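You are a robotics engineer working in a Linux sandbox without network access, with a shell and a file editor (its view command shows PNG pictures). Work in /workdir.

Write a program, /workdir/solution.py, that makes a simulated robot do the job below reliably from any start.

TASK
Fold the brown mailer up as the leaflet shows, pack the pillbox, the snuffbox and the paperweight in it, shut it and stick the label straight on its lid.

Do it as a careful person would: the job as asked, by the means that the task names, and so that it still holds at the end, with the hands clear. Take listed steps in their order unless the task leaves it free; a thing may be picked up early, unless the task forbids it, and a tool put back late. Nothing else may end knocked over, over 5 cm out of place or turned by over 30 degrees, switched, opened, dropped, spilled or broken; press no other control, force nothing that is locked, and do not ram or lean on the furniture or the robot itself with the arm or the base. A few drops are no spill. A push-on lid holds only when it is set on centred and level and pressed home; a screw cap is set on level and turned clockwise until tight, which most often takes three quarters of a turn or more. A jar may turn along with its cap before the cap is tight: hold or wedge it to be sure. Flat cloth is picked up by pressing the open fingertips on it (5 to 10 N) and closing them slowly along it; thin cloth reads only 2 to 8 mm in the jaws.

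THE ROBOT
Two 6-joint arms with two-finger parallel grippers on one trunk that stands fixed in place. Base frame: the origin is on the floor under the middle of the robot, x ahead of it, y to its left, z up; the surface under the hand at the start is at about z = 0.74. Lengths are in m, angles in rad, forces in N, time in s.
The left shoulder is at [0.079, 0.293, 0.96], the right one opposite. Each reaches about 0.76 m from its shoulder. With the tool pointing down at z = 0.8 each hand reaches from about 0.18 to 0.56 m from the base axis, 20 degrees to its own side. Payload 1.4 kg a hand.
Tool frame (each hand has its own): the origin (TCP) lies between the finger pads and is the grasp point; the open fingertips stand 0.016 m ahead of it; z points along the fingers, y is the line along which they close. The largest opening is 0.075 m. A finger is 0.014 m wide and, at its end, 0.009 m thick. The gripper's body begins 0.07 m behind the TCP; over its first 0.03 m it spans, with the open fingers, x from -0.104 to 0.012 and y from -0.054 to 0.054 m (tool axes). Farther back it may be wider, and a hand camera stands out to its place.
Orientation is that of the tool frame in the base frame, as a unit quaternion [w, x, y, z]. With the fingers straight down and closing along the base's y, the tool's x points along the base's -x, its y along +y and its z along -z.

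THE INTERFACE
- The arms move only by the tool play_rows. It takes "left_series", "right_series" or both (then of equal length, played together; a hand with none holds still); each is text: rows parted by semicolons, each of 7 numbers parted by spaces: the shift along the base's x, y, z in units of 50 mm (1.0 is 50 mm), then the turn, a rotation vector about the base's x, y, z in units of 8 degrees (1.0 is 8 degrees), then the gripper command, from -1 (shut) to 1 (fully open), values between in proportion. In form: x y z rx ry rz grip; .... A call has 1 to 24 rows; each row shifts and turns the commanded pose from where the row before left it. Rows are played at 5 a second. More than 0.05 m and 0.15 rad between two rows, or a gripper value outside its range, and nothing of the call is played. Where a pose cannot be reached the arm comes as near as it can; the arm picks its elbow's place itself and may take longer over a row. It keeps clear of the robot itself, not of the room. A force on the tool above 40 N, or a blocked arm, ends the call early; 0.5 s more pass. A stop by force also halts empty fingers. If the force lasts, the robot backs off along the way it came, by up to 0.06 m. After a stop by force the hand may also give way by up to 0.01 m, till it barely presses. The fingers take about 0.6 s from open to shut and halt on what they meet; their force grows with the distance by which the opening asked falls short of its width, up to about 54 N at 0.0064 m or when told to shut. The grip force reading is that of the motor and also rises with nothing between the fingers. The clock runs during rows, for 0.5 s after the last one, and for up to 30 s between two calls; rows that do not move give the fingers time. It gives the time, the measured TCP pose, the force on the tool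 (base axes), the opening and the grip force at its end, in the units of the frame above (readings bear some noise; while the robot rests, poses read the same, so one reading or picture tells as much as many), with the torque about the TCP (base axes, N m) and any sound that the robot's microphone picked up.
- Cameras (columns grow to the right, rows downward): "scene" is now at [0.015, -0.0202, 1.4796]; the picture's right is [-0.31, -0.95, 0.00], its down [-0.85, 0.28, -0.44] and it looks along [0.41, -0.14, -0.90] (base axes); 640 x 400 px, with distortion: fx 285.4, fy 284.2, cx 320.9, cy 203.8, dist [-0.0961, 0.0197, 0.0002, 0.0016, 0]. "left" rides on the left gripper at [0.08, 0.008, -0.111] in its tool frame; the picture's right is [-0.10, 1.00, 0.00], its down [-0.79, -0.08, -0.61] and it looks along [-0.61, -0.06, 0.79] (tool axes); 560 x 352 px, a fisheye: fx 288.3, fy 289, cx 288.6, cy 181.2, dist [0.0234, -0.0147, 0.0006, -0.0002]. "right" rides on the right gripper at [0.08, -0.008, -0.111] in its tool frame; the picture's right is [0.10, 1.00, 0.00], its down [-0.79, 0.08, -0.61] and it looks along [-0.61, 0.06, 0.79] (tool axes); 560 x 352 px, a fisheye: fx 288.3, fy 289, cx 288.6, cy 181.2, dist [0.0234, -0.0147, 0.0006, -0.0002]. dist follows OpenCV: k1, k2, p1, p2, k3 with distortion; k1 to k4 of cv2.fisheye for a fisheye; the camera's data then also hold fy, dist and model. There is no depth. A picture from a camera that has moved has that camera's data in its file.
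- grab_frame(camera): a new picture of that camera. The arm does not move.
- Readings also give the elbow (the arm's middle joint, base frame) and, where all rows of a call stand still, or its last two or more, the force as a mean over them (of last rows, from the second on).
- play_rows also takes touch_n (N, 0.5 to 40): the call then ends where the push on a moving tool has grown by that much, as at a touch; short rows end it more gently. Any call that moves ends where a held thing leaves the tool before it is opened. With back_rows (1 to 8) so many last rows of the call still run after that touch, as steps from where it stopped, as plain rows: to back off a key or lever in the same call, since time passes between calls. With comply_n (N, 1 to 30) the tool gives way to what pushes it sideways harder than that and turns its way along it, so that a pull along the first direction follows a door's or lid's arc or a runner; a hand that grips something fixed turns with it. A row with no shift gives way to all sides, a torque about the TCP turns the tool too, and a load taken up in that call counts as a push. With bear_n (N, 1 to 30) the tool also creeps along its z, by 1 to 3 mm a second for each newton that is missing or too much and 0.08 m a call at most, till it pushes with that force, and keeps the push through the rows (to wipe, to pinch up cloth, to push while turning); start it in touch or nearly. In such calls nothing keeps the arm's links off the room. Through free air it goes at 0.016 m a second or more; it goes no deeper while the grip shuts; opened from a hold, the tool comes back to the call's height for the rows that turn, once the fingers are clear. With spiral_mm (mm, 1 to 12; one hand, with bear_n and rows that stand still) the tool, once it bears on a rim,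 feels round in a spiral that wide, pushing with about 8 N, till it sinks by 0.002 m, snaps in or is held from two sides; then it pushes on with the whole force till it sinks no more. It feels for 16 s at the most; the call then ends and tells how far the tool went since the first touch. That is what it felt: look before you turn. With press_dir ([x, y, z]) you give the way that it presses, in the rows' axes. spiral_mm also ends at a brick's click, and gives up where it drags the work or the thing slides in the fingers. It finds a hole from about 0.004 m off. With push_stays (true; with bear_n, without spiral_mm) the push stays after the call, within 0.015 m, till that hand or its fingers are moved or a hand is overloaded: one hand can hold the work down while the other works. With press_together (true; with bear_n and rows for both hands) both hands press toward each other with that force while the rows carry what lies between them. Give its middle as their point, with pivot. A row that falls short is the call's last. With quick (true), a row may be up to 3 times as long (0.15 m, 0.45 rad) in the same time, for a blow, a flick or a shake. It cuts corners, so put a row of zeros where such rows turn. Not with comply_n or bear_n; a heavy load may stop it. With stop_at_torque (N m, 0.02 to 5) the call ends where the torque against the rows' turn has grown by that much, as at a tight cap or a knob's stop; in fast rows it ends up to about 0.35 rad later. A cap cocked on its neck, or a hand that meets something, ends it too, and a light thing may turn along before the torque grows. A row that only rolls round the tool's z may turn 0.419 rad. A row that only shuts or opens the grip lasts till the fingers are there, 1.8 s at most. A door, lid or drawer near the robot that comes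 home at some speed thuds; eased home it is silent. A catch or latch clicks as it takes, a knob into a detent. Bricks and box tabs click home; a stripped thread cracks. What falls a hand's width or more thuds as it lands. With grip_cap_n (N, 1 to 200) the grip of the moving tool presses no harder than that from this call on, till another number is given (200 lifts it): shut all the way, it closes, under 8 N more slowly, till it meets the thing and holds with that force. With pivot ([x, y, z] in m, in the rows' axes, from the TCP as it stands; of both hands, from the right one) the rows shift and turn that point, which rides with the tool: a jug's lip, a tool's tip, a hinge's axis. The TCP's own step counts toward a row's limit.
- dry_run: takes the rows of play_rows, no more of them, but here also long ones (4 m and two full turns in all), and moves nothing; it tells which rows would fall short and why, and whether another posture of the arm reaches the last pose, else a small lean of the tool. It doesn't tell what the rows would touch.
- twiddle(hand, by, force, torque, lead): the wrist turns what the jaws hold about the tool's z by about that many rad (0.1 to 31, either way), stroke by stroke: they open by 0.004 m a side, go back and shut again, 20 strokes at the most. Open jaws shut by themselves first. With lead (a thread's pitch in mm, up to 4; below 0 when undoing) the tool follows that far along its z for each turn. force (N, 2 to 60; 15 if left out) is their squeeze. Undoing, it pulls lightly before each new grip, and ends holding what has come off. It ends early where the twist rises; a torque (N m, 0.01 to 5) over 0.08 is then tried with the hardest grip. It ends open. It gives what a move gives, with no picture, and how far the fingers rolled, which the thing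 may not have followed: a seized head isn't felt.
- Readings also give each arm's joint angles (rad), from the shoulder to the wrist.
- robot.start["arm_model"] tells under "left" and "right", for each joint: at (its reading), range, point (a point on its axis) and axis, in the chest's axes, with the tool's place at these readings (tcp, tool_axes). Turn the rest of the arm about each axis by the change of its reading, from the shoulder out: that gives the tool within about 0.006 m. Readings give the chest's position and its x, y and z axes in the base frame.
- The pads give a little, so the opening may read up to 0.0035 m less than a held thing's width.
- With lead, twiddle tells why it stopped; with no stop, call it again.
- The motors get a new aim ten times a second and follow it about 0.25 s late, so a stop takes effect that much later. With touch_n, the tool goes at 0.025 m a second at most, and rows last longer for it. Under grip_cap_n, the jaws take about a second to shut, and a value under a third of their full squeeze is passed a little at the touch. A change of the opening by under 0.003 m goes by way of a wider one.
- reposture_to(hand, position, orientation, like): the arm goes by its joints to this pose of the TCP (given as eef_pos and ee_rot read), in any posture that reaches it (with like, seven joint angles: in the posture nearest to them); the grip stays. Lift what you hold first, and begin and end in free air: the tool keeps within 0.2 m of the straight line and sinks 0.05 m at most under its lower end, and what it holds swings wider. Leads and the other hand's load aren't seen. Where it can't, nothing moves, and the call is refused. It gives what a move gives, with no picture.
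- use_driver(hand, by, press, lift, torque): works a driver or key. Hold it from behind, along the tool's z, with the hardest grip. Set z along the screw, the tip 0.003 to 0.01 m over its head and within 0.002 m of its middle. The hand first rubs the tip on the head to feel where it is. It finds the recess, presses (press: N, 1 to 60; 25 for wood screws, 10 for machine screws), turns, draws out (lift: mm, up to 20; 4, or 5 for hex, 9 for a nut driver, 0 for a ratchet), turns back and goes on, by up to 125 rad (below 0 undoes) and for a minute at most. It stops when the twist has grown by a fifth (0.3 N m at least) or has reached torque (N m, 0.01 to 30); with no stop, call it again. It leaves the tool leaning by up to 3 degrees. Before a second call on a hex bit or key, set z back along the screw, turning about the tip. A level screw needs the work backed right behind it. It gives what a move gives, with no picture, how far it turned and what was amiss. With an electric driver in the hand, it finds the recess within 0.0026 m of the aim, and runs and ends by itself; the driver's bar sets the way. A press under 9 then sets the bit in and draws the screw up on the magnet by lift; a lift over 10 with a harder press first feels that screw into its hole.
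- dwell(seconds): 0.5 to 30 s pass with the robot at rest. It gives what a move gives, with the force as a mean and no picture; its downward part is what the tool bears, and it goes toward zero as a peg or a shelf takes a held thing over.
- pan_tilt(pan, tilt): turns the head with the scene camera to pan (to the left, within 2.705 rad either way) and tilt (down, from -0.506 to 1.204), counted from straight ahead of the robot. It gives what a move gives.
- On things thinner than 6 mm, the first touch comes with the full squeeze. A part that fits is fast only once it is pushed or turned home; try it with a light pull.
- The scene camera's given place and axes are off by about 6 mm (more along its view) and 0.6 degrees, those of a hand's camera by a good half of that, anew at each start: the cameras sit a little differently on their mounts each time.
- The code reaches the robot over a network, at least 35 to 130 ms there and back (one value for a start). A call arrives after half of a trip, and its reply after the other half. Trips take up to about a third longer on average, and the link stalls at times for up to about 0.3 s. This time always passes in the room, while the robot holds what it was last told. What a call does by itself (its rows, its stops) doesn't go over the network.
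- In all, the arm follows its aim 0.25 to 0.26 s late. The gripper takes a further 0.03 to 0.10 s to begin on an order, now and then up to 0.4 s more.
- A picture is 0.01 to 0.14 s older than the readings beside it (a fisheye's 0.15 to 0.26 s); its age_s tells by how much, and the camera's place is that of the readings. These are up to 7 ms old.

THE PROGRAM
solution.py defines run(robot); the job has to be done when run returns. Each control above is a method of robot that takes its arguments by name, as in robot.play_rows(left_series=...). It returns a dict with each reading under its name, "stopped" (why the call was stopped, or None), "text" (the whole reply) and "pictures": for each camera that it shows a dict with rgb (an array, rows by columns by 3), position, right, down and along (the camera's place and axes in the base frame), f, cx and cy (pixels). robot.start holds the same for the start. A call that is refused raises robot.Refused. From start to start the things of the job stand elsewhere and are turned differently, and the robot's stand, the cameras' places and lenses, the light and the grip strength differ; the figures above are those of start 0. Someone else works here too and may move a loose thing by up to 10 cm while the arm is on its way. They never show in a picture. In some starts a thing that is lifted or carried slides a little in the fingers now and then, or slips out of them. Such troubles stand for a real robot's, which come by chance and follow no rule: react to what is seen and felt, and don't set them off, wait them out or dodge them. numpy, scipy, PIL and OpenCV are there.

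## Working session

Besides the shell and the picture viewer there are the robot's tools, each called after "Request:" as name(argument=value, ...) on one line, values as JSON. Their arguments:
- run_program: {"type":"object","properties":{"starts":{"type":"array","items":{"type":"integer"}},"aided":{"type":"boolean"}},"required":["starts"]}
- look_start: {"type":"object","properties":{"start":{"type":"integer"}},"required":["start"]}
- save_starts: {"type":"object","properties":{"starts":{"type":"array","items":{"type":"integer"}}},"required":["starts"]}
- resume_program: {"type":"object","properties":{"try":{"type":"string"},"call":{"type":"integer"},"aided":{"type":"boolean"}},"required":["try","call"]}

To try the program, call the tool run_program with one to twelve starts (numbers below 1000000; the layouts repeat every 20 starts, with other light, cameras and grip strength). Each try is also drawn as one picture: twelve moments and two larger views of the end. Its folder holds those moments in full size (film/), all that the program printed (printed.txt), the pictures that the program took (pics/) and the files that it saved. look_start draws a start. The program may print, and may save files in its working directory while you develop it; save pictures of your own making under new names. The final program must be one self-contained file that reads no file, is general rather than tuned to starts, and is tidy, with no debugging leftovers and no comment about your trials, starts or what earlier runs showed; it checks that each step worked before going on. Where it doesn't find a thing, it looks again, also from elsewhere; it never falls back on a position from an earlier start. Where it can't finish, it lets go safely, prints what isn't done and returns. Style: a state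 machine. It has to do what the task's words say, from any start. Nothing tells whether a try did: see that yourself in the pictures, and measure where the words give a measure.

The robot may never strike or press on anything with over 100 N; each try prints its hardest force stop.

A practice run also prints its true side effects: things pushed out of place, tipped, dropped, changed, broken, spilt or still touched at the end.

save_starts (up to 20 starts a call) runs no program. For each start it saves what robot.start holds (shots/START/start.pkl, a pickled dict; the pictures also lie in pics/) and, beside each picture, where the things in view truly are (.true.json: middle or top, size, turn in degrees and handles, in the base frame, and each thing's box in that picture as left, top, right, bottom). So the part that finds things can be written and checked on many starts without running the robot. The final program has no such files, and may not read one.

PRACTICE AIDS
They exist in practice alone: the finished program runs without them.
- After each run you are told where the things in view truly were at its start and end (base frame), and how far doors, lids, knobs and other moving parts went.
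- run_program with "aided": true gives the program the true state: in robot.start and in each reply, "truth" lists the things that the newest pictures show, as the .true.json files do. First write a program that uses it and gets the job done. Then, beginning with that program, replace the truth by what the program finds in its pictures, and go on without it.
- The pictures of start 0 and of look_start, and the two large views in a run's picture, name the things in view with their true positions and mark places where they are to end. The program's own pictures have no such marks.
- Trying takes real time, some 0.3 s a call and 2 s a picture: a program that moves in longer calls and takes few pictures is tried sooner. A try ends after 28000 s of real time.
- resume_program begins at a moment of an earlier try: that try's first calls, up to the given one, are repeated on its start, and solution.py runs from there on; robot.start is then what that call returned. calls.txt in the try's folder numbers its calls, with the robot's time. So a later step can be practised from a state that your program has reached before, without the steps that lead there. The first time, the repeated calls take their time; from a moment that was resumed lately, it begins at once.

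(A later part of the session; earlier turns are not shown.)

```bash
cd /workdir && cp -r src dev/src_095 && wc -l src/*.py && cat dev/lg.sh && ls runs | tail -15 && df -h /workdir | tail -1
```

```text
   355 src/a_base.py
   235 src/b_rig.py
    67 src/c0_model.py
    89 src/c_blank.py
   218 src/c_fit.py
    57 src/d_calib.py
   116 src/e_moves.py
   153 src/f_walls.py
   150 src/g_sides.py
   200 src/h_lid.py
    98 src/i_find.py
   123 src/i_things.py
   102 src/j_label.py
   138 src/j_zeyes.py
   375 src/k_job.py
  2476 total
#!/bin/bash
# lg.sh RUN FROMPATTERN NLINES
awk -v p="$2" '$0~p{f=1} f' /workdir/runs/$1/log.txt | grep -v "look:\|watch:" | sed -E 's/ +/ /g; s/\[ /[/g; s/\(the readings.*//; s/; the commanded.*//' | head -${3:-40} | cut -c1-${4:-150}
094_start134
094_start135
094_start136
095_start140
095_start141
095_start142
095_start143
095_start145
095_start148
095_start149
095_start151
095_start152
095_start153
095_start158
095_start159
/dev/vda        252G   11G   71G  13% /
```

```bash
cd /workdir && cat src/h_lid.py
```

```text
# ------------------------------------------------------------------ the lid

WING_TOP = 151
STOPS = {'front': (-1, 48, (90, -22, 37)), 'back': (1, 20, (50, 18, 42))}
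SQUARE_BACK, NEARLY_SHUT = 91, 22
TUCK_WEDGED, GRIP_DEPTH = 113, 24
PITCH_RANGE = (-50, 10)
PRESS_HOME = [(71, 112, 17, 5), (76, 62, 15, 5), (83, 18, 22, 6), (90, -10, 20, 10)]


def drag_box(rig, box, goal):
    """Pinch the folded box by its front wall and slide it to the goal."""
    point, att, step = np.array([-WALL_U - 2, 10, 30]), (90, 0, 30), box.step_to(goal)
    first, last, above = Side(box, 'right'), Side(goal, 'right'), np.array([0, 28, 50])
    rows = rig.swing('right', first.pose(point + 2 * above, att), 0.04)
    rig.play({'right': rows + rig.line('right', [first.pose(point, att)], after=rows[-1])})
    rig.grip('right', 0)
    way = [Side(box.nudged(step * share), 'right').pose(point, att) for share in np.linspace(0, 1, 5)[1:]]
    rig.move('right', way, 0.06, 20)
    rig.move('right', [last.leg(point, att, gap=20), last.leg(point + 1.5 * above, att)])


def block_box(rig, side):
    """Stand a fingertip against the front end of a side wall, so that the box cannot turn that way."""
    att = (0, -20, 35)
    point = np.array([-36, OUTER_V + CARD / 2 + side.reach(att, -EY) - 1, 28])
    rows = rig.swing(side.hand, side.pose(point + (0, 50, 60), att), 0)
    rig.play({side.hand: rows + rig.line(side.hand, [side.pose(point + 12 * EY, att), side.pose(point, att)], after=rows[-1])})


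def unblock_box(rig, side):
    rig.play({side.hand: let_up(rig, side.hand, side.vector((0, 60, 50)) * MM)})


def fold_wing(rig, side, back):
    """Pinch a wing of the upright lid and turn it far in, so that it springs back to square."""
    wall = Flap((WALL_U, WING_V, CARD / 2), EX, 108)
    wing, lean = Flap(wall.point(back), EY, 27, -EX), 48

    def leg(angle, gap=0, drawn=0):
        pose = side.pose(wing.point(angle), tilted(90 - angle, lean)) * Pose((0, 0, -drawn * MM))
        return Leg(pose, gap * MM, np.r_[0, 0, 0, 0.15 * side.sign * EZ * (angle > 100)])

    start = leg(0, 36, 50)
    rows = rig.swing(side.hand, leg(0, 36, 90).pose, start.gap)
    rig.play({side.hand: rows + rig.line(side.hand, [start, leg(0, 36)], after=rows[-1])})
    rig.move(side.hand, [leg(0)])
    rig.grip(side.hand, 0)
    rig.move(side.hand, [leg(angle) for angle in np.linspace(0, WING_TOP, 12)[1:]], spin=40)
    rig.robot.dwell(seconds=12)
    rig.move(side.hand, [leg(angle) for angle in np.linspace(WING_TOP, 92, 5)[1:]], spin=40)
    rig.move(side.hand, [leg(89, 24), leg(89, 24, 50)])


def fold_tuck(rig, side, back):
    """Pinch the tuck down to its hinge and bend it forwards."""
    hinge = Flap((WALL_U, 35, CARD / 2), EX, TUCK_U - WALL_U).point(back)
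    tuck, first = Flap(hinge, EZ, 8, -EX), back - 90

    def leg(angle, gap, radius=8, give=0.0):
        push = np.array([2.5, 0, -6]) * (gap == 0) * np.clip(angle / 15, 0, 1) * give
        return side.leg(tuck.point(angle, radius), (90, 0, 22, -angle), push, gap)

    start = leg(first + 8, 44, 66)
    rows = rig.swing(side.hand, start.pose.shifted(side.vector((-20, 40, 10)) * MM), start.gap)
    rig.play({side.hand: rows + rig.line(side.hand, [start, leg(first + 8, 44)], after=rows[-1])})
    rig.move(side.hand, [leg(first + 4, 0)], 0.02)
    rig.grip(side.hand, 0)
    rig.move(side.hand, [leg(angle, 0, give=1) for angle in (20, 40, 60, 80)], spin=30)
    rig.robot.dwell(seconds=4)
    rig.move(side.hand, [leg(60, 0, give=0.4), leg(45, 0)], spin=30)
    rig.grip(side.hand, 0.03)
    rig.move(side.hand, [leg(45, 30, 70)])


class Straddle:
    """The jaws astride the lid's front edge, with the back wall, the lid and the tuck at these angles."""

    def __init__(self, side, back, lid, tuck):
        self.hinge = Flap((WALL_U, 5, CARD / 2), EX, LID_U - WALL_U).point(back)
        self.edge = Flap(Flap(self.hinge, EX, LID_LENGTH).point(back + lid), EX, 50)
        self.side, self.lid, self.tuck = side, back + lid, back + lid + tuck

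    def leg(self, behind, ahead, clear=0.0, push=(0, 0)):
        """One fingertip `behind` the edge and `clear` of the lid, the other `ahead` of it on the tuck; `push` is along u and z."""
        rear, front = self.edge.point(self.lid, -behind, CARD / 2 + clear), self.edge.point(self.tuck, ahead, CARD / 2)
        u, _, z = rear - front
        gap, pitch = np.hypot(u, z), np.clip(np.degrees(np.arctan2(-z, u)), *PITCH_RANGE)
        lever = gap / 2 * (sind(pitch) * EZ - cosd(pitch) * EX)
        return Leg(self.side.pose(front - lever if pitch > 0 else rear + lever, (90, 0, 42, pitch)), gap * MM, self.side.wrench((push[0], 0, push[1]), lever * (clear > 1)))


def feel_lid(rig, side):
    """From where the fingertips astride the lid's edge are: the angles of lid and tuck, and each tip's distance from the edge."""
    def bearing(point, hinge):
        u, _, z = point - hinge
        return np.degrees(np.arctan2(z, u) + CARD / 2 / np.hypot(u, z)) % 360, np.hypot(u, z)

    tip, hinge = rig.tip(side.hand), Straddle(side, SQUARE_BACK, 0, 0).hinge
    front, rear = sorted((side.local(tip.apply(way * rig.opening(side.hand) / 2 * EY)) for way in (-1, 1)), key=lambda point: point[0])
    lid, radius = bearing(rear, hinge)
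    tuck, ahead = bearing(front, Flap(hinge, EX, LID_LENGTH).point(lid))
    return lid - SQUARE_BACK, tuck - lid, LID_LENGTH - radius, ahead


def wedge_tuck(rig, mailer):
    """Press the tuck down, far from its hinge, till it and the lid are wedged between the jaws. Tells whether they are."""
    side, start = mailer.side('right'), np.array([mailer['back'], mailer['lid'], mailer['tuck']])
    lid = np.interp(mailer['back'] + mailer['lid'], (86, 104, 146), (6, 20, 50))
    goal, slope = np.array([SQUARE_BACK, lid, TUCK_WEDGED]), np.interp(lid, (6, 20, 50), (18, 32, 72))

    def leg(share, ahead, clear, force, slope):
        return Straddle(side, *(start + share * (goal - start))).leg(GRIP_DEPTH, ahead, clear, (force * sind(slope), -force * cosd(slope)))

    first = leg(-0.15 * (mailer['lid'] > 25), 38, 7, 0, 0)
    rows = rig.swing('right', first.pose.shifted(side.vector((-8, 25, 45)) * MM), first.gap)
    rig.play({'right': rows + rig.line('right', [first.pose.shifted(0.016 * EZ)], after=rows[-1])})
    rig.move('right', [first, leg(0.3, 40, 6, 3.4, slope - 12), leg(0.65, 39, 4, 5.6, slope), leg(1, 31, 2, 7.5, slope)], 0.04)
    if rig.opening('right') > rig.row['right'].gap + 0.006:
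        return False
    for _ in range(2):
        _, tuck, behind, ahead = feel_lid(rig, side)
        if 90 < tuck < TUCK_WEDGED - 1:
            narrower = np.radians(TUCK_WEDGED + 4 - tuck) * min(behind, ahead) * 0.85
            rig.grip('right', rig.row['right'].gap - np.clip(narrower, 3.2, 7) * MM)
    return feel_lid(rig, side)[1] > 105


def lower_lid(rig, box, wedge, goal, enough):
    """Carry the lid down with the tuck wedged against it, harder if need be. Tells whether it came far enough."""
    side, (tuck, *tips) = Side(box, 'right'), wedge

    def leg(angle, more):
        push = [np.interp(angle, (20, 45, 68), parts) for parts in ((-1.6, -1.2, 0), (-7.5, -5, -5))] + more * np.array([-0.45, -0.89])
        return Straddle(side, SQUARE_BACK, angle, tuck).leg(*tips, 0, push)._replace(gap=None)

    for more in (0, 2.5, 5, 8):
        lid = feel_lid(rig, side)[0]
        if lid >= enough:
            return True
        rig.move('right', [leg(angle, more) for angle in ([goal] if more else np.linspace(lid + 5, goal, 3))], 0.05)
    return feel_lid(rig, side)[0] >= enough


def seat_lid(rig, box):
    """Let the tuck go against the front wall, press the lid home and squeeze the front wall upright."""
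    def leg(lid, tuck, ahead, down):
        return Straddle(Side(box, 'right'), SQUARE_BACK, lid, tuck).leg(GRIP_DEPTH, ahead, 0, (0, -down))

    rig.move('right', [leg(*key) for key in PRESS_HOME], 0.05)
    before, squeeze = leg(90, 35, 24, 10), leg(90, 104, 14, 10)
    rig.move('right', [before, squeeze], 0.012, 15)
    rig.robot.dwell(seconds=10)
    rig.move('right', [before], 0.012, 15)


def stand_stop(rig, side, wall):
    """Press the fingertips on the table at the foot of the front or back wall, so that the box cannot slide that way."""
    way, w, att = STOPS[wall]
    foot = np.array([way * (WALL_U + CARD / 2 + side.reach(att, -way * EX) + 0.5), w, side.reach(att, -EZ)])
    hold_down(rig, side, foot, att, np.array([-2 * way, 0, -14]), above=(20 * way, 20, 60), near=(12 * way, 0, 8))


def close_lid(rig, mailer, locate):
    """Shut the lid with the right hand, while the left one first keeps the box from sliding and then watches it.

    `locate` finds the box, given its last pose and, for any pose, the angles that the hinges then seem to have.
    """
    def angles(box):
        return {'back': SQUARE_BACK, 'lid': feel_lid(rig, Side(box, 'right'))[0], 'tuck': wedge[0] + 6}

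    stand_stop(rig, mailer.side('left'), 'back' if mailer['lid'] > 25 else 'front')
    wedged, wedge = wedge_tuck(rig, mailer), feel_lid(rig, mailer.side('right'))[1:]
    half_shut = wedged and all(lower_lid(rig, mailer.pose, wedge, *stage) for stage in ((22, 14), (46, 39)))
    rig.play({'left': let_up(rig, 'left', -0.08 * rig.aimed('left').R[:, 2])})
    box = half_shut and locate(mailer.pose, angles)
    if box and lower_lid(rig, box, wedge, 69, 64):
        seat_lid(rig, locate(box, angles) or box)
    else:
        rig.move('right', [Leg(None, OPENING, NO_PUSH)])
    hand = rig.aimed('right')
    way_up = [hand.shifted(0.008 * EZ), Leg(hand.shifted(0.025 * EZ), OPENING), hand.shifted((TABLE_Z + 0.185 - hand.p[2]) * EZ)]
    rig.move('right', [Leg(None, push=NO_PUSH)] + way_up)


def is_shut(mailer, gape=2.5):
    return mailer['back'] + mailer['lid'] > 180 - gape


def press_lid(rig, mailer):
    """Press home a lid whose tuck is inside the box."""
    side, att = mailer.side('right'), (20, -10, 15)
    lid = Flap(Straddle(side, SQUARE_BACK, 0, 0).hinge, EX, LID_LENGTH - 22)
    legs = [side.leg(lid.point(SQUARE_BACK + angle, behind=4), att, -down * EZ) for angle, down in ((mailer['lid'] - 10, 0), (mailer['lid'], 3), (90, 10))]
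    rows = rig.swing('right', legs[0].pose.shifted(0.04 * EZ), 0)
    rig.play({'right': rows + rig.line('right', legs, 0.05, after=rows[-1])})
    rig.robot.dwell(seconds=20)
    rig.play({'right': let_up(rig, 'right', 0.06 * EZ)})
```

```bash
cd /workdir && cat src/k_job.py
```

```text
# -------------------------------------------------------- the state machine

FOLDING_X, BOXING_X, SHUTTING_X, LABELLING_YAW = 0.30, 0.412, 0.392, 30
FEEDER_REACH = 0.315
STRIP = ('outer', 'top', 'inner')
LOCKED_SIDE = {'outer': 90, 'top': 84, 'inner': 96, 'front ear': 90, 'back ear': 90}


class Job:
    """Each state checks its goal against the latest survey, acts if it isn't met, and names the next state."""

    def __init__(self, robot):
        self.rig = Rig(robot)
        self.eyes = Eyes(self.rig)
        self.attempts = Counter()
        self.to_do = ['fold the mailer', 'pack the things', 'shut the mailer', 'stick the label']
        self.mailer, self.label, self.hold, self.middle = None, None, None, 0.0
        self.spots, self.locked, self.fixed = {}, set(), {}

    def run(self):
        state = self.find_blank
        while state:
            state = self.step(state)

    def step(self, state):
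        """Run one state. If an arm couldn't make its move, the state begins again after a new look."""
        try:
            return state()
        except (OutOfReach, self.rig.robot.Refused) as trouble:
            self.attempt(f'go on: {trouble}'.split('[')[0], 3)
            let_go(self.rig)
            if self.label:
                self.survey()
            return state

    def attempt(self, what, most):
        self.attempts[what] += 1
        if self.attempts[what] > most:
            raise Failure(f'could not {what}')

    def survey(self, expected=None, pose=None):
        """Look at the mailer again, given the likely angles of the hinges that were just worked on, or its likely new pose."""
        mailer, expected = Mailer(pose or self.mailer.pose, self.mailer.angles), expected or {}
        self.rig.card = np.vstack([Shape(mailer).points(), Shape(mailer.folded(expected)).points()])
        self.mailer = self.eyes.survey(mailer, expected, self.fixed)
        self.rig.card = Shape(self.mailer).points()

    def site(self, x, yaw=0):
        return Pose.level(x, self.middle, yaw)

    def shutting_site(self):
        return Pose.level(SHUTTING_X, max(0.0, self.middle - 0.09), 0)

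    def border(self):
        return max(self.middle, self.mailer.pose.p[1] - 0.01)

    def stands_at(self, goal, along=0.012, across=0.02, turned=4):
        step = goal.step_to(self.mailer.pose)
        return abs(step[0]) < along and abs(step[1]) < across and abs(np.degrees(step[5])) < turned

    def move_mailer(self, goal):
        """Slide the half-folded mailer: by its side strips while they lie flat, later by its front wall."""
        self.attempt('slide the mailer into place', 16)
        if all(self.mailer[f'{hand} outer'] < 15 for hand in HANDS):
            drag_blank(self.rig, self.mailer.pose, goal, STRIP_HOLDS)
        else:
            drag_box(self.rig, self.mailer.pose, goal)
        self.survey(pose=goal)

    def put_back(self, x=BOXING_X):
        """Slide the mailer back if the work on it has pushed it off its site. Tells whether it had to."""
        strayed = not self.stands_at(self.site(x), 0.024, 0.035, 8)
        if strayed:
            self.move_mailer(self.site(x))
        return strayed

    # ------------------------------------------------------- getting ready

    def find_blank(self):
        self.attempt('find the flat mailer', 4)
        park(self.rig)
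        blank = self.eyes.find_blank(self.attempts['find the flat mailer'])
        if blank is None:
            return self.find_blank
        self.mailer = Mailer(blank)
        return self.calibrate

    def calibrate(self):
        for hand in HANDS:
            if not self.rig.arms[hand].sightings:
                self.attempt(f'calibrate the {hand} hand', 3)
                calibrate_hand(self.rig, hand, self.mailer.pose)
                park(self.rig)
                blank = self.eyes.find_blank(1)
                if blank is None or np.linalg.norm(blank.step_to(self.mailer.pose)[[0, 1, 5]] * (1, 1, 0.2)) > 0.004:
                    self.rig.arms[hand].forget()
                    return self.find_blank
                return self.calibrate
        return self.find_label

    def find_label(self):
        self.label = self.eyes.find_label()
        self.rig.feeder = self.label * Pose((0.0453, 0, -FEEDER_SIZE[2] / 2))
        self.middle = max(0.0, self.rig.feeder.apply(lattice((-60, 60), (-59, 59), 0))[:, 1].max() + FEEDER_REACH)
        return self.clear_table

    def clear_table(self):
        """Set aside the things that stand where the mailer is to be folded."""
        self.spots = self.eyes.find_things()
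        crowding = [name for name, spot in self.spots.items() if in_the_way(spot.p, self.border())]
        if not crowding:
            self.survey()
            return self.centre_blank
        self.attempt('clear the table', 9)
        self.shift_thing(max(crowding, key=lambda name: self.spots[name].p[1]))
        return self.clear_table

    def take_thing(self, name, packing):
        """Pick a thing up after a close look at it, and tell how it is held."""
        others = [spot.p for other, spot in self.spots.items() if other != name]
        for _ in range(3):
            grasp = choose_grasp(self.rig, name, self.spots[name], others, packing)
            if grasp is None:
                return None
            before, spot = self.spots[name], self.eyes.look_closely(name, self.spots[name], grasp)
            if spot is None:
                return None
            self.spots[name] = spot
            if np.linalg.norm(spot.p - before.p) < 0.008:
                grasp = choose_grasp(self.rig, name, spot, others, packing) if name == 'snuffbox' else grasp
                return grasp if grasp and pick(self.rig, spot.p, grasp) else None
        return None

    def shift_thing(self, name):
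        grasp = self.take_thing(name, False)
        if grasp:
            goal = choose_aside(self.rig, name, grasp, self.border(), [spot.p for other, spot in self.spots.items() if other != name])
            carry(self.rig, grasp, [goal.shifted(0.036 * EZ), goal])
        self.rig.move('left', [self.rig.aimed('left') * Pose((0, 0, -0.04))], 0.12)

    def centre_blank(self):
        if self.stands_at(self.site(FOLDING_X + 0.004)):
            return self.lift_back_wall
        self.attempt('slide the blank into place', 5)
        drag_blank(self.rig, self.mailer.pose, self.site(FOLDING_X + 0.002), FLAT_HOLDS)
        self.survey(pose=self.site(FOLDING_X))
        return self.centre_blank

    # --------------------------------------------------------------- folding

    def lift_back_wall(self):
        if self.mailer['back'] > 16 or self.mailer['back'] > 8 and self.mailer['lid'] > 15:
            return self.raise_back_wall
        self.attempt('lift the back wall', 6)
        lift_back(self.rig, self.mailer)
        self.survey({'back': 26, 'lid': 0, 'right wing': 0})
        return self.centre_blank if self.mailer['back'] < 4 else self.lift_back_wall

    def raise_back_wall(self):
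        if self.mailer['back'] > 74:
            return self.make_room
        if not self.put_back(FOLDING_X + 0.004):
            self.attempt('raise the back wall', 4)
            press_back(self.rig, self.mailer)
            self.survey({'back': 85, 'lid': 0, 'tuck': 0, 'left back ear': -20, 'right back ear': -20})
        return self.raise_back_wall

    def make_room(self):
        """Move the mailer away from the robot, so that a hand fits in front of it."""
        if self.stands_at(self.site(BOXING_X + 0.003), 0.012, 0.025, 6):
            return self.lift_front_wall
        self.move_mailer(self.site(BOXING_X + 0.004))
        return self.make_room

    def lift_front_wall(self):
        if self.mailer['front'] > 36:
            return self.raise_front_wall
        self.attempt('lift the front wall', 4)
        lift_front(self.rig, self.mailer)
        self.survey({'front': 50, 'back': self.mailer['back']})
        return self.make_room if self.mailer['front'] < 4 else self.lift_front_wall

    def raise_front_wall(self):
        tries = self.attempts['raise the front wall']
        if self.mailer['front'] > (85 if tries < 2 else 80):
            return self.fold_ears
        if not self.put_back():
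            self.attempt('raise the front wall', 4)
            press_front(self.rig, self.mailer, 3 * min(tries, 2))
            self.survey({'front': 87, 'left front ear': 0, 'right front ear': 0})
        return self.raise_front_wall

    def fold_ears(self):
        for hand in ('right', 'left'):
            tries = self.attempts[f'fold the {hand} ears']
            back, front = (self.mailer[f'{hand} {wall} ear'] < (78 if tries < 3 else 74) for wall in ('back', 'front'))
            if back or front:
                if not self.put_back():
                    self.attempt(f'fold the {hand} ears', 4)
                    fold_ears(self.rig, self.mailer, hand, ('back', 'front') if back else ('front',), 6 * min(tries, 2))
                    self.survey({f'{hand} back ear': 86, f'{hand} front ear': 86})
                return self.fold_ears
        self.fixed |= {name: self.mailer[name] for name in NAMES if name.endswith('ear')}
        return self.fold_sides

    def fold_sides(self):
        hand = next((hand for hand in ('right', 'left') if hand not in self.locked), None)
        if hand is None:
            self.to_do.remove('fold the mailer')
            return self.pack_things
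        rig, side, strip = self.rig, self.mailer.side(hand), [f'{hand} {name}' for name in STRIP]
        outer, top, inner = (self.mailer[name] for name in strip)
        rig.clicked &= bool(outer > 65)
        if rig.clicked and outer > 80 and top + inner > 160:
            rig.clicked = False
            self.locked.add(hand)
            self.fixed |= {f'{hand} {name}': angle for name, angle in LOCKED_SIDE.items()}
            return self.fold_sides
        if self.put_back():
            return self.fold_sides
        edge, raised = strip_point(outer, top + inner), outer > 29 or top + inner > 45
        self.attempt(f'roll in the {hand} wall', 13)
        hold_floor(rig, self.mailer.side(OTHER[hand]))
        nudges, rolls = self.attempts['nudges'], self.attempts['rolls']
        leaning = min(self.mailer['front'], self.mailer['back']) < (87 if rolls > len(self.locked) else 83)
        if not nudges or leaning and nudges <= rolls + raised:
            self.attempts['nudges'] += 1
            nudge_walls(rig, side, self.mailer['back'])
            expected = {'front': 87, 'back': 88}
        elif raised:
            self.attempts['rolls'] += 1
            roll_side(rig, side, edge, top + inner > 80)
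            lock_side(rig, side)
            self.survey(dict(zip(strip, (90, 84, 96) if rig.clicked else (52, 45, 65))))
            return self.fold_sides
        elif 2 * outer + top + inner > 8:
            misses = self.attempts[f'raise the {hand} wall']
            self.attempts[f'raise the {hand} wall'] += 1
            raise_side(rig, side, edge, 2 * (misses % 3))
            expected = dict(zip(strip, (42, 23, 2)))
        else:
            crease_side(rig, side)
            expected = dict(zip(strip, (1, 18, 2)))
        leave_floor(rig, self.mailer.side(OTHER[hand]))
        self.survey(expected)
        return self.fold_sides

    # --------------------------------------------------------------- packing

    def pack_things(self):
        if self.put_back():
            return self.pack_things
        self.spots = self.eyes.find_things()
        left_out = [name for name, spot in self.spots.items() if not inside(spot.p, self.mailer.pose)]
        if not left_out:
            self.to_do.remove('pack the things')
            return self.place_box
        name, box = left_out[0], self.mailer.pose
        self.attempt(f'pack the {name}', 6)
        if choose_grasp(self.rig, name, self.spots[name], [self.spots[other].p for other in left_out[1:]], True):
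            taken = [box.local(spot.p)[1] / MM for other, spot in self.spots.items() if other not in left_out]
            slot = max(SLOTS, key=lambda v: min(slot_room(v, taken), SLOT_ROOM))
            if slot_room(slot, taken) < SLOT_ROOM:
                widen_slot(self.rig, box, slot, taken)
            grasp = self.take_thing(name, True)
            if grasp:
                pack(self.rig, name, grasp, box, slot)
        else:
            self.shift_thing(name)
        self.survey()
        return self.pack_things

    # -------------------------------------------------------------- shutting

    def place_box(self):
        if self.stands_at(self.shutting_site(), 0.012, 0.02, 5):
            return self.fold_wings
        self.move_mailer(self.shutting_site())
        return self.place_box

    def fold_wings(self):
        for hand in HANDS:
            if self.mailer[f'{hand} wing'] < 60:
                self.attempt(f'fold the {hand} wing', 3)
                block_box(self.rig, self.mailer.side(OTHER[hand]))
                fold_wing(self.rig, self.mailer.side(hand), self.mailer['back'] + self.mailer['lid'] / 2)
                unblock_box(self.rig, self.mailer.side(OTHER[hand]))
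                self.survey({f'{hand} wing': 86, 'lid': self.mailer['lid']})
                return self.fold_wings
        return self.fold_tuck

    def fold_tuck(self):
        if self.mailer['tuck'] > 32:
            return self.shut_lid
        self.attempt('fold the tuck', 3)
        fold_tuck(self.rig, self.mailer.side('right'), self.mailer['back'] + self.mailer['lid'] * 0.65)
        self.survey({'tuck': 50, 'lid': self.mailer['lid']})
        return self.fold_tuck

    def shut_lid(self):
        if is_shut(self.mailer):
            self.to_do.remove('shut the mailer')
            return self.turn_box
        self.attempt('shut the lid', 8)
        self.fixed |= {f'{hand} wing': 88 for hand in HANDS}
        if not self.stands_at(self.shutting_site(), 0.027, 0.045, 9):
            slide_box(self.rig, self.mailer.pose, self.shutting_site(), 32)
            self.survey(pose=self.shutting_site())
            return self.shut_lid
        if is_shut(self.mailer, NEARLY_SHUT):
            press_lid(self.rig, self.mailer)
        else:
            close_lid(self.rig, self.mailer, lambda box, angles: self.eyes.glance(Mailer(box, self.mailer.angles), angles, self.fixed))
        self.survey({'front': 89, 'back': 91, 'lid': 90, 'tuck': 88})
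        return self.shut_lid

    # ------------------------------------------------------------- labelling

    def turn_box(self):
        goal = Pose.level(0.415, 0, LABELLING_YAW)
        if self.stands_at(goal):
            return self.take_label
        self.attempt('turn the box for the label', 4)
        slide_box(self.rig, self.mailer.pose, goal)
        self.survey(pose=goal)
        return self.turn_box

    def take_label(self):
        self.attempt('take the label', 4)
        rig, box = self.rig, self.mailer.pose
        rig.play({'left': rig.swing('left', watch_pose(box, 'left'))})
        label = self.eyes.look_at_label(self.label)
        if label is None:
            self.label = self.eyes.find_label()
            return self.take_label
        hold = choose_hold(rig, label, box)
        take_label(rig, label, hold)
        self.hold = hold._replace(pitch=LAY_PITCH)
        rig.play({'right': rig.swing('right', label_pose(label_place(box), self.hold, *OVER_LID))})
        return self.stick_label

    def stick_label(self):
        rig, box = self.rig, self.mailer.pose
        slip = self.eyes.label_slip(self.hold)
        if slip is None:
            return self.take_label
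        lay_label(rig, box, self.hold, slip)
        rig.play({'right': rig.swing('right', PARK['right'])})
        press_label(rig, box)
        self.survey()
        return self.check_parcel

    def check_parcel(self):
        if not is_shut(self.mailer):
            self.attempt('keep the lid shut', 3)
            press_lid(self.rig, self.mailer)
            self.survey({'lid': 90})
            return self.check_parcel
        label = self.eyes.label_on_lid(self.mailer.pose)
        if label is None or abs(wrap(label.yaw, 180)) > 6:
            raise Failure('the label is not seen lying straight on the lid')
        self.to_do.remove('stick the label')
        park(self.rig)
        return None


def run(robot):
    job = Job(robot)
    try:
        job.run()
    except Failure as trouble:
        let_go(job.rig)
        print(f'Stopped: {trouble}. Not done: {", ".join(job.to_do)}.')
```

```bash
cd /workdir && dev/lg.sh 095_start149 "== fold_tuck" 90 190
```

```text
== fold_tuck from call 454 t=940 real=1672: F=89 B=85 lid=1 tuck=46 LFe=89 LBe=89 Lw=86 Lo=90 Lt=84 Li=95 RFe=89 RBe=89 Rw=83 Ro=90 Rt=80 Ri=99 | (407.0 45.1 -0.6)
 468 hold_down:7 l[-61 51 2] d[1 -3 2] g0 | F=89 B=85 lid=1 tuck=46 Lw=86 Rw=83 | (406.9 45.2 -0.6)
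 469 wedge_tuck:11 r[71 5 201] d[-4 0 -6] g62 | F=89 B=85 lid=1 tuck=46 Lw=86 Rw=83 | (406.9 45.1 -0.6)
 470 wedge_tuck:12 r[42 9 129] d[-16 -4 8] g25 | F=89 B=88 lid=5 tuck=141 Lw=86 Rw=83 | (406.9 45.0 -0.7)
 FELT [-3 140 29 36]
 FELT [-3 140 29 36]
 FELT [-3 140 29 36]
 FELT [-3 140 29 36]
 FELT [-3 140 29 36]
 471 lower_lid:12 r[10 15 101] d[2 -10 17] g35 | F=89 B=91 lid=19 tuck=138 Lw=86 Rw=83 | (403.0 42.1 -3.7)
 FELT [25 140 44 51]
 FELT [25 140 44 51]
 472 lower_lid:12 r[-10 15 86] d[0 -10 11] g35 | F=89 B=91 lid=42 tuck=138 Lw=86 Rw=87 | (400.2 41.0 -5.6) t2
 FELT [49 135 37 47]
 473 close_lid:11 l[-85 95 62] d[-3 -1 0] g0 | F=89 B=91 lid=42 tuck=139 Lw=87 Rw=87 | (396.7 39.7 -6.3)
 474 fly:3 l[-71 162 219] d[1 -2 1] g75 | F=89 B=91 lid=42 tuck=139 Lw=87 Rw=87 | (396.7 39.7 -6.3)
 FELT [51 134 37 45]
 FELT [44 144 46 56]
 FELT [57 120 28 37]
 FELT [33 151 54 67]
 FELT [62 100 17 32]
 GLANCE (402.0 51.5 -0.4) -> (392.8 48.0 -5.5) true (396.7 39.7 -6.3)
 FELT [45 142 45 54]
 FELT [45 142 45 54]
 478 lower_lid:12 r[-28 15 73] d[-6 -8 -1] g35 | F=89 B=91 lid=54 tuck=137 Lw=88 Rw=88 | (385.3 39.1 -8.9)
 FELT [62 132 36 44]
 479 lower_lid:12 r[-29 15 70] d[-5 -9 2] g36 | F=89 B=91 lid=56 tuck=136 Lw=88 Rw=88 | (385.3 39.1 -8.9)
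 FELT [64 130 36 43]
 480 fly:3 l[-64 163 220] d[0 -1 0] g75 | F=89 B=91 lid=56 tuck=136 Lw=88 Rw=88 | (385.3 39.1 -8.9)
 FELT [64 130 36 43]
 FELT [59 141 46 53]
 FELT [68 115 25 36]
 FELT [51 149 56 65]
 FELT [71 93 13 32]
 GLANCE (392.8 48.0 -5.5) -> (381.1 47.8 -8.3) true (385.3 39.1 -8.9)
 FELT [59 142 46 53]
 484 seat_lid:5 r[-59 5 56] d[-9 -3 1] g44 | F=89 B=91 lid=91 tuck=88 Lw=89 Rw=89 | (377.1 42.8 -11.3)
 485 seat_lid:7 r[-66 0 45] d[9 4 4] g27 | F=89 B=91 lid=91 tuck=91 Lw=89 Rw=89 | (382.4 48.9 -11.0)
 487 seat_lid:9 r[-67 6 45] d[-2 -4 3] g46 | F=89 B=91 lid=91 tuck=90 Lw=89 Rw=89 | (382.8 48.8 -11.2)
 488 close_lid:19 r[-69 4 183] d[0 -2 2] g75 | F=89 B=91 lid=91 tuck=88 Lw=89 Rw=89 | (382.9 48.8 -11.2)
 489 fly:3 l[-69 160 221] d[-1 0 -1] g75 r[-72 161 215] d[2 -1 5] g75 | F=89 B=91 lid=91 tuck=88 Lw=89 Rw=89 | (382.8 48.8 -11.1)
 SEEN q337 2.6s F=88 B=91 lid=87 tuck=88 (377.8 55.9 -10.8) err(-5 7 0.3) lid 87/91
 GAPE 0
== shut_lid from call 467 t=996 real=1811: F=89 B=91 lid=91 tuck=88 LFe=89 LBe=89 Lw=89 Lo=90 Lt=84 Li=96 RFe=89 RBe=89 Rw=89 Ro=90 Rt=80 Ri=99 | (382.8 48.7 -11.1)
 494 slide_box:15 l[2 116 102] d[-2 -1 1] g0 r[0 114 101] d[0 1 2] g0 | F=89 B=91 lid=91 tuck=88 Lw=89 Rw=89 | (382.8 48.7 -11.1)
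 496 slide_box:16 l[-30 44 92] d[-2 -1 1] g0 r[125 142 90] d[1 -3 3] g0 | F=89 B=91 lid=91 tuck=88 Lw=89 Rw=89 | (422.9 -10.5 28.4)
 497 fly:3 l[-70 83 219] d[-1 -2 1] g74 r[33 224 220] d[-1 -2 0] g74 | F=89 B=91 lid=91 tuck=88 Lw=89 Rw=89 | (422.9 -10.5 28.4)
 SEEN q364 0.6s F=88 B=91 lid=90 tuck=85 (419.1 -3.2 28.7) err(-4 7 0.3) 
 GAPE 0
== turn_box from call 493 t=1016 real=1851: F=89 B=91 lid=91 tuck=88 LFe=89 LBe=89 Lw=89 Lo=90 Lt=84 Li=96 RFe=89 RBe=89 Rw=89 Ro=90 Rt=80 Ri=99 | (422.8 -10.5 28.4)
 502 take_label:3 l[-7 174 218] d[-2 0 2] g74 | F=89 B=91 lid=91 tuck=88 Lw=89 Rw=89 | (422.8 -10.5 28.4)
 503 look_at_label:3 r[-128 194 119] d[2 -1 2] g74 | F=89 B=91 lid=91 tuck=88 Lw=89 Rw=89 | (422.8 -10.5 28.4)
 MOVED brown mailer 71 mm [0.423, -0.01, 0.741] -62.0 0 call 505
 LABEL label (401.1 -233.9 -32.7) err [-2. 6.] 0
 508 take_label:3 r[-139 175 75] d[1 -2 2] g26 | F=89 B=91 lid=91 tuck=88 Lw=89 Rw=89 | (422.9 -10.3 28.4)
 509 take_label:4 r[-141 171 84] d[0 -3 -5] g0 | F=89 B=91 lid=91 tuck=88 Lw=89 Rw=89 | (422.9 -10.3 28.4)
 510 take_label:5 r[-141 171 84] d[0 -3 -4] g0 | F=89 B=91 lid=91 tuck=88 Lw=89 Rw=89 | (422.9 -10.3 28.4)
 511 take_label:6 r[-134 186 163] d[1 -3 2] g0 | F=89 B=91 lid=91 tuck=88 Lw=89 Rw=89 | (422.9 -10.3 28.4)
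 512 take_label:11 r[-28 26 125] d[1 0 3] g0 | F=89 B=91 lid=91 tuck=88 Lw=89 Rw=89 | (422.9 -10.3 28.4)
== take_label from call 501 t=1041 real=1894: F=89 B=91 lid=91 tuck=88 LFe=89 LBe=89 Lw=89 Lo=90 Lt=84 Li=96 RFe=89 RBe=89 Rw=89 Ro=90 Rt=80 Ri=99 | (422.9 -10.3 28.4)
 SLIP (-4.6 3.6 3.9) Hold(roll=90, slant=0, pitch=55)
 515 lay_label:7 r[-19 30 65] d[0 -2 1] g0 | F=89 B=91 lid=91 tuck=88 Lw=89 Rw=89 | (422.9 -10.3 28.4)
 516 hold_down:7 l[31 -26 62] d[0 0 -3] g0 | F=89 B=91 lid=91 tuck=89 Lw=89 Rw=89 | (422.7 -10.6 28.5)
 517 lay_label:9 l[13 -25 60] d[-2 -1 -1] g0 | F=89 B=91 lid=91 tuck=88 Lw=89 Rw=89 | (422.6 -10.8 28.6)
 518 lay_label:10 r[-22 30 64] d[3 -2 5] g8 | F=89 B=91 lid=91 tuck=88 Lw=89 Rw=89 | (422.1 -11.1 28.3)
 519 lay_label:11 r[-21 30 64] d[3 -2 5] g8 | F=89 B=91 lid=91 tuck=88 Lw=89 Rw=89 | (422.1 -11.1 28.3)
 520 lay_label:12 r[-43 27 66] d[0 -1 2] g8 | F=89 B=91 lid=91 tuck=88 Lw=89 Rw=89 | (422.1 -11.1 28.3)
 521 lay_label:13 r[-57 26 105] d[1 0 2] g8 | F=89 B=91 lid=91 tuck=88 Lw=89 Rw=89 | (422.1 -11.1 28.3)
 522 lay_label:14 l[12 -26 99] d[0 0 -1] g0 | F=89 B=91 lid=90 tuck=89 Lw=89 Rw=89 | (422.1 -11.1 28.3)
 523 stick_label:6 r[-350 261 228] d[2 1 2] g8 | F=89 B=91 lid=90 tuck=89 Lw=89 Rw=89 | (422.1 -11.1 28.3)
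 528 press_label:8 l[-27 -25 121] d[-2 -1 6] g29 | F=89 B=91 lid=81 tuck=97 Lw=89 Rw=89 | (420.6 -11.9 27.7)
 529 fly:3 l[-5 174 220] d[-4 0 0] g75 r[-123 125 219] d[1 0 1] g74 | F=89 B=91 lid=81 tuck=97 Lw=89 Rw=89 | (420.6 -11.9 27.7)
 SEEN q339 0.6s F=88 B=91 lid=90 tuck=85 (416.1 -4.0 28.1) err(-5 8 0.4) lid 89/81 tuck 85/96
 GAPE 7
== stick_label from call 512 t=1089 real=1991: F=89 B=91 lid=81 tuck=97 LFe=89 LBe=89 Lw=89 Lo=90 Lt=84 Li=96 RFe=89 RBe=89 Rw=89 Ro=90 Rt=80 Ri=99 | (420.6 -12.0 27.7)
 534 press_lid:6 r[-30 8 53] d[3 -3 5] g0 | F=89 B=91 lid=91 tuck=88 Lw=89 Rw=89 | (420.6 -12.0 27.7)
 536 press_lid:8 r[-30 5 116] d[3 0 3] g0 | F=89 B=91 lid=79 tuck=98 Lw=89 Rw=89 | (420.7 -12.0 27.8)
 537 fly:3 l[-8 174 220] d[-3 1 0] g75 r[-121 128 218] d[1 -2 2] g75 | F=89 B=91 lid=79 tuck=98 Lw=89 Rw=89 | (420.7 -12.0 27.8)
 MOVED pillbox 92 mm [0.456, -0.062, 0.754] 123.0 0 call 541
 SEEN q342 3.7s F=88 B=91 lid=80 tuck=94 (415.8 -5.2 28.0) err(-5 7 0.2) 
 GAPE 9
== check_parcel from call 533 t=1119 real=2039: F=89 B=91 lid=79 tuck=98 LFe=89 LBe=89 Lw=89 Lo=90 Lt=84 Li=96 RFe=89 RBe=89 Rw=89 Ro=90 Rt=80 Ri=99 | (420.7 -12.0 27.8)
 542 press_lid:6 r[-30 6 54] d[2 -1 5] g0 | F=89 B=91 lid=91 tuck=88 Lw=89 Rw=89 | (420.7 -12.0 27.8)
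 544 press_lid:8 r[-32 7 117] d[4 -2 2] g0 | F=89 B=91 lid=80 tuck=98 Lw=89 Rw=89 | (420.7 -12.0 27.8)
 545 fly:3 l[-9 174 220] d[-2 0 0] g75 r[-123 128 219] d[2 -1 1] g74 | F=89 B=91 lid=80 tuck=98 Lw=89 Rw=89 | (420.7 -12.0 27.8)
 SEEN q346 1.3s F=86 B=91 lid=79 tuck=95 (416.0 -5.3 27.9) err(-5 7 0.2) 
 GAPE 9
== check_parcel from call 541 t=1152 real=2081: F=89 B=91 lid=80 tuck=98 LFe=89 LBe=89 Lw=89 Lo=90 Lt=84 Li=96 RFe=89 RBe=89 Rw=89 Ro=90 Rt=80 Ri=99 | (420.7 -12.0 27.8)
 550 press_lid:6 r[-29 8 53] d[2 -3 5] g0 | F=89 B=91 lid=91 tuck=88 Lw=89 Rw=89 | (420.7 -12.0 27.8)
 552 press_lid:8 r[-31 6 117] d[4 -1 1] g0 | F=89 B=91 lid=80 tuck=98 Lw=89 Rw=89 | (420.7 -11.8 27.7)
```

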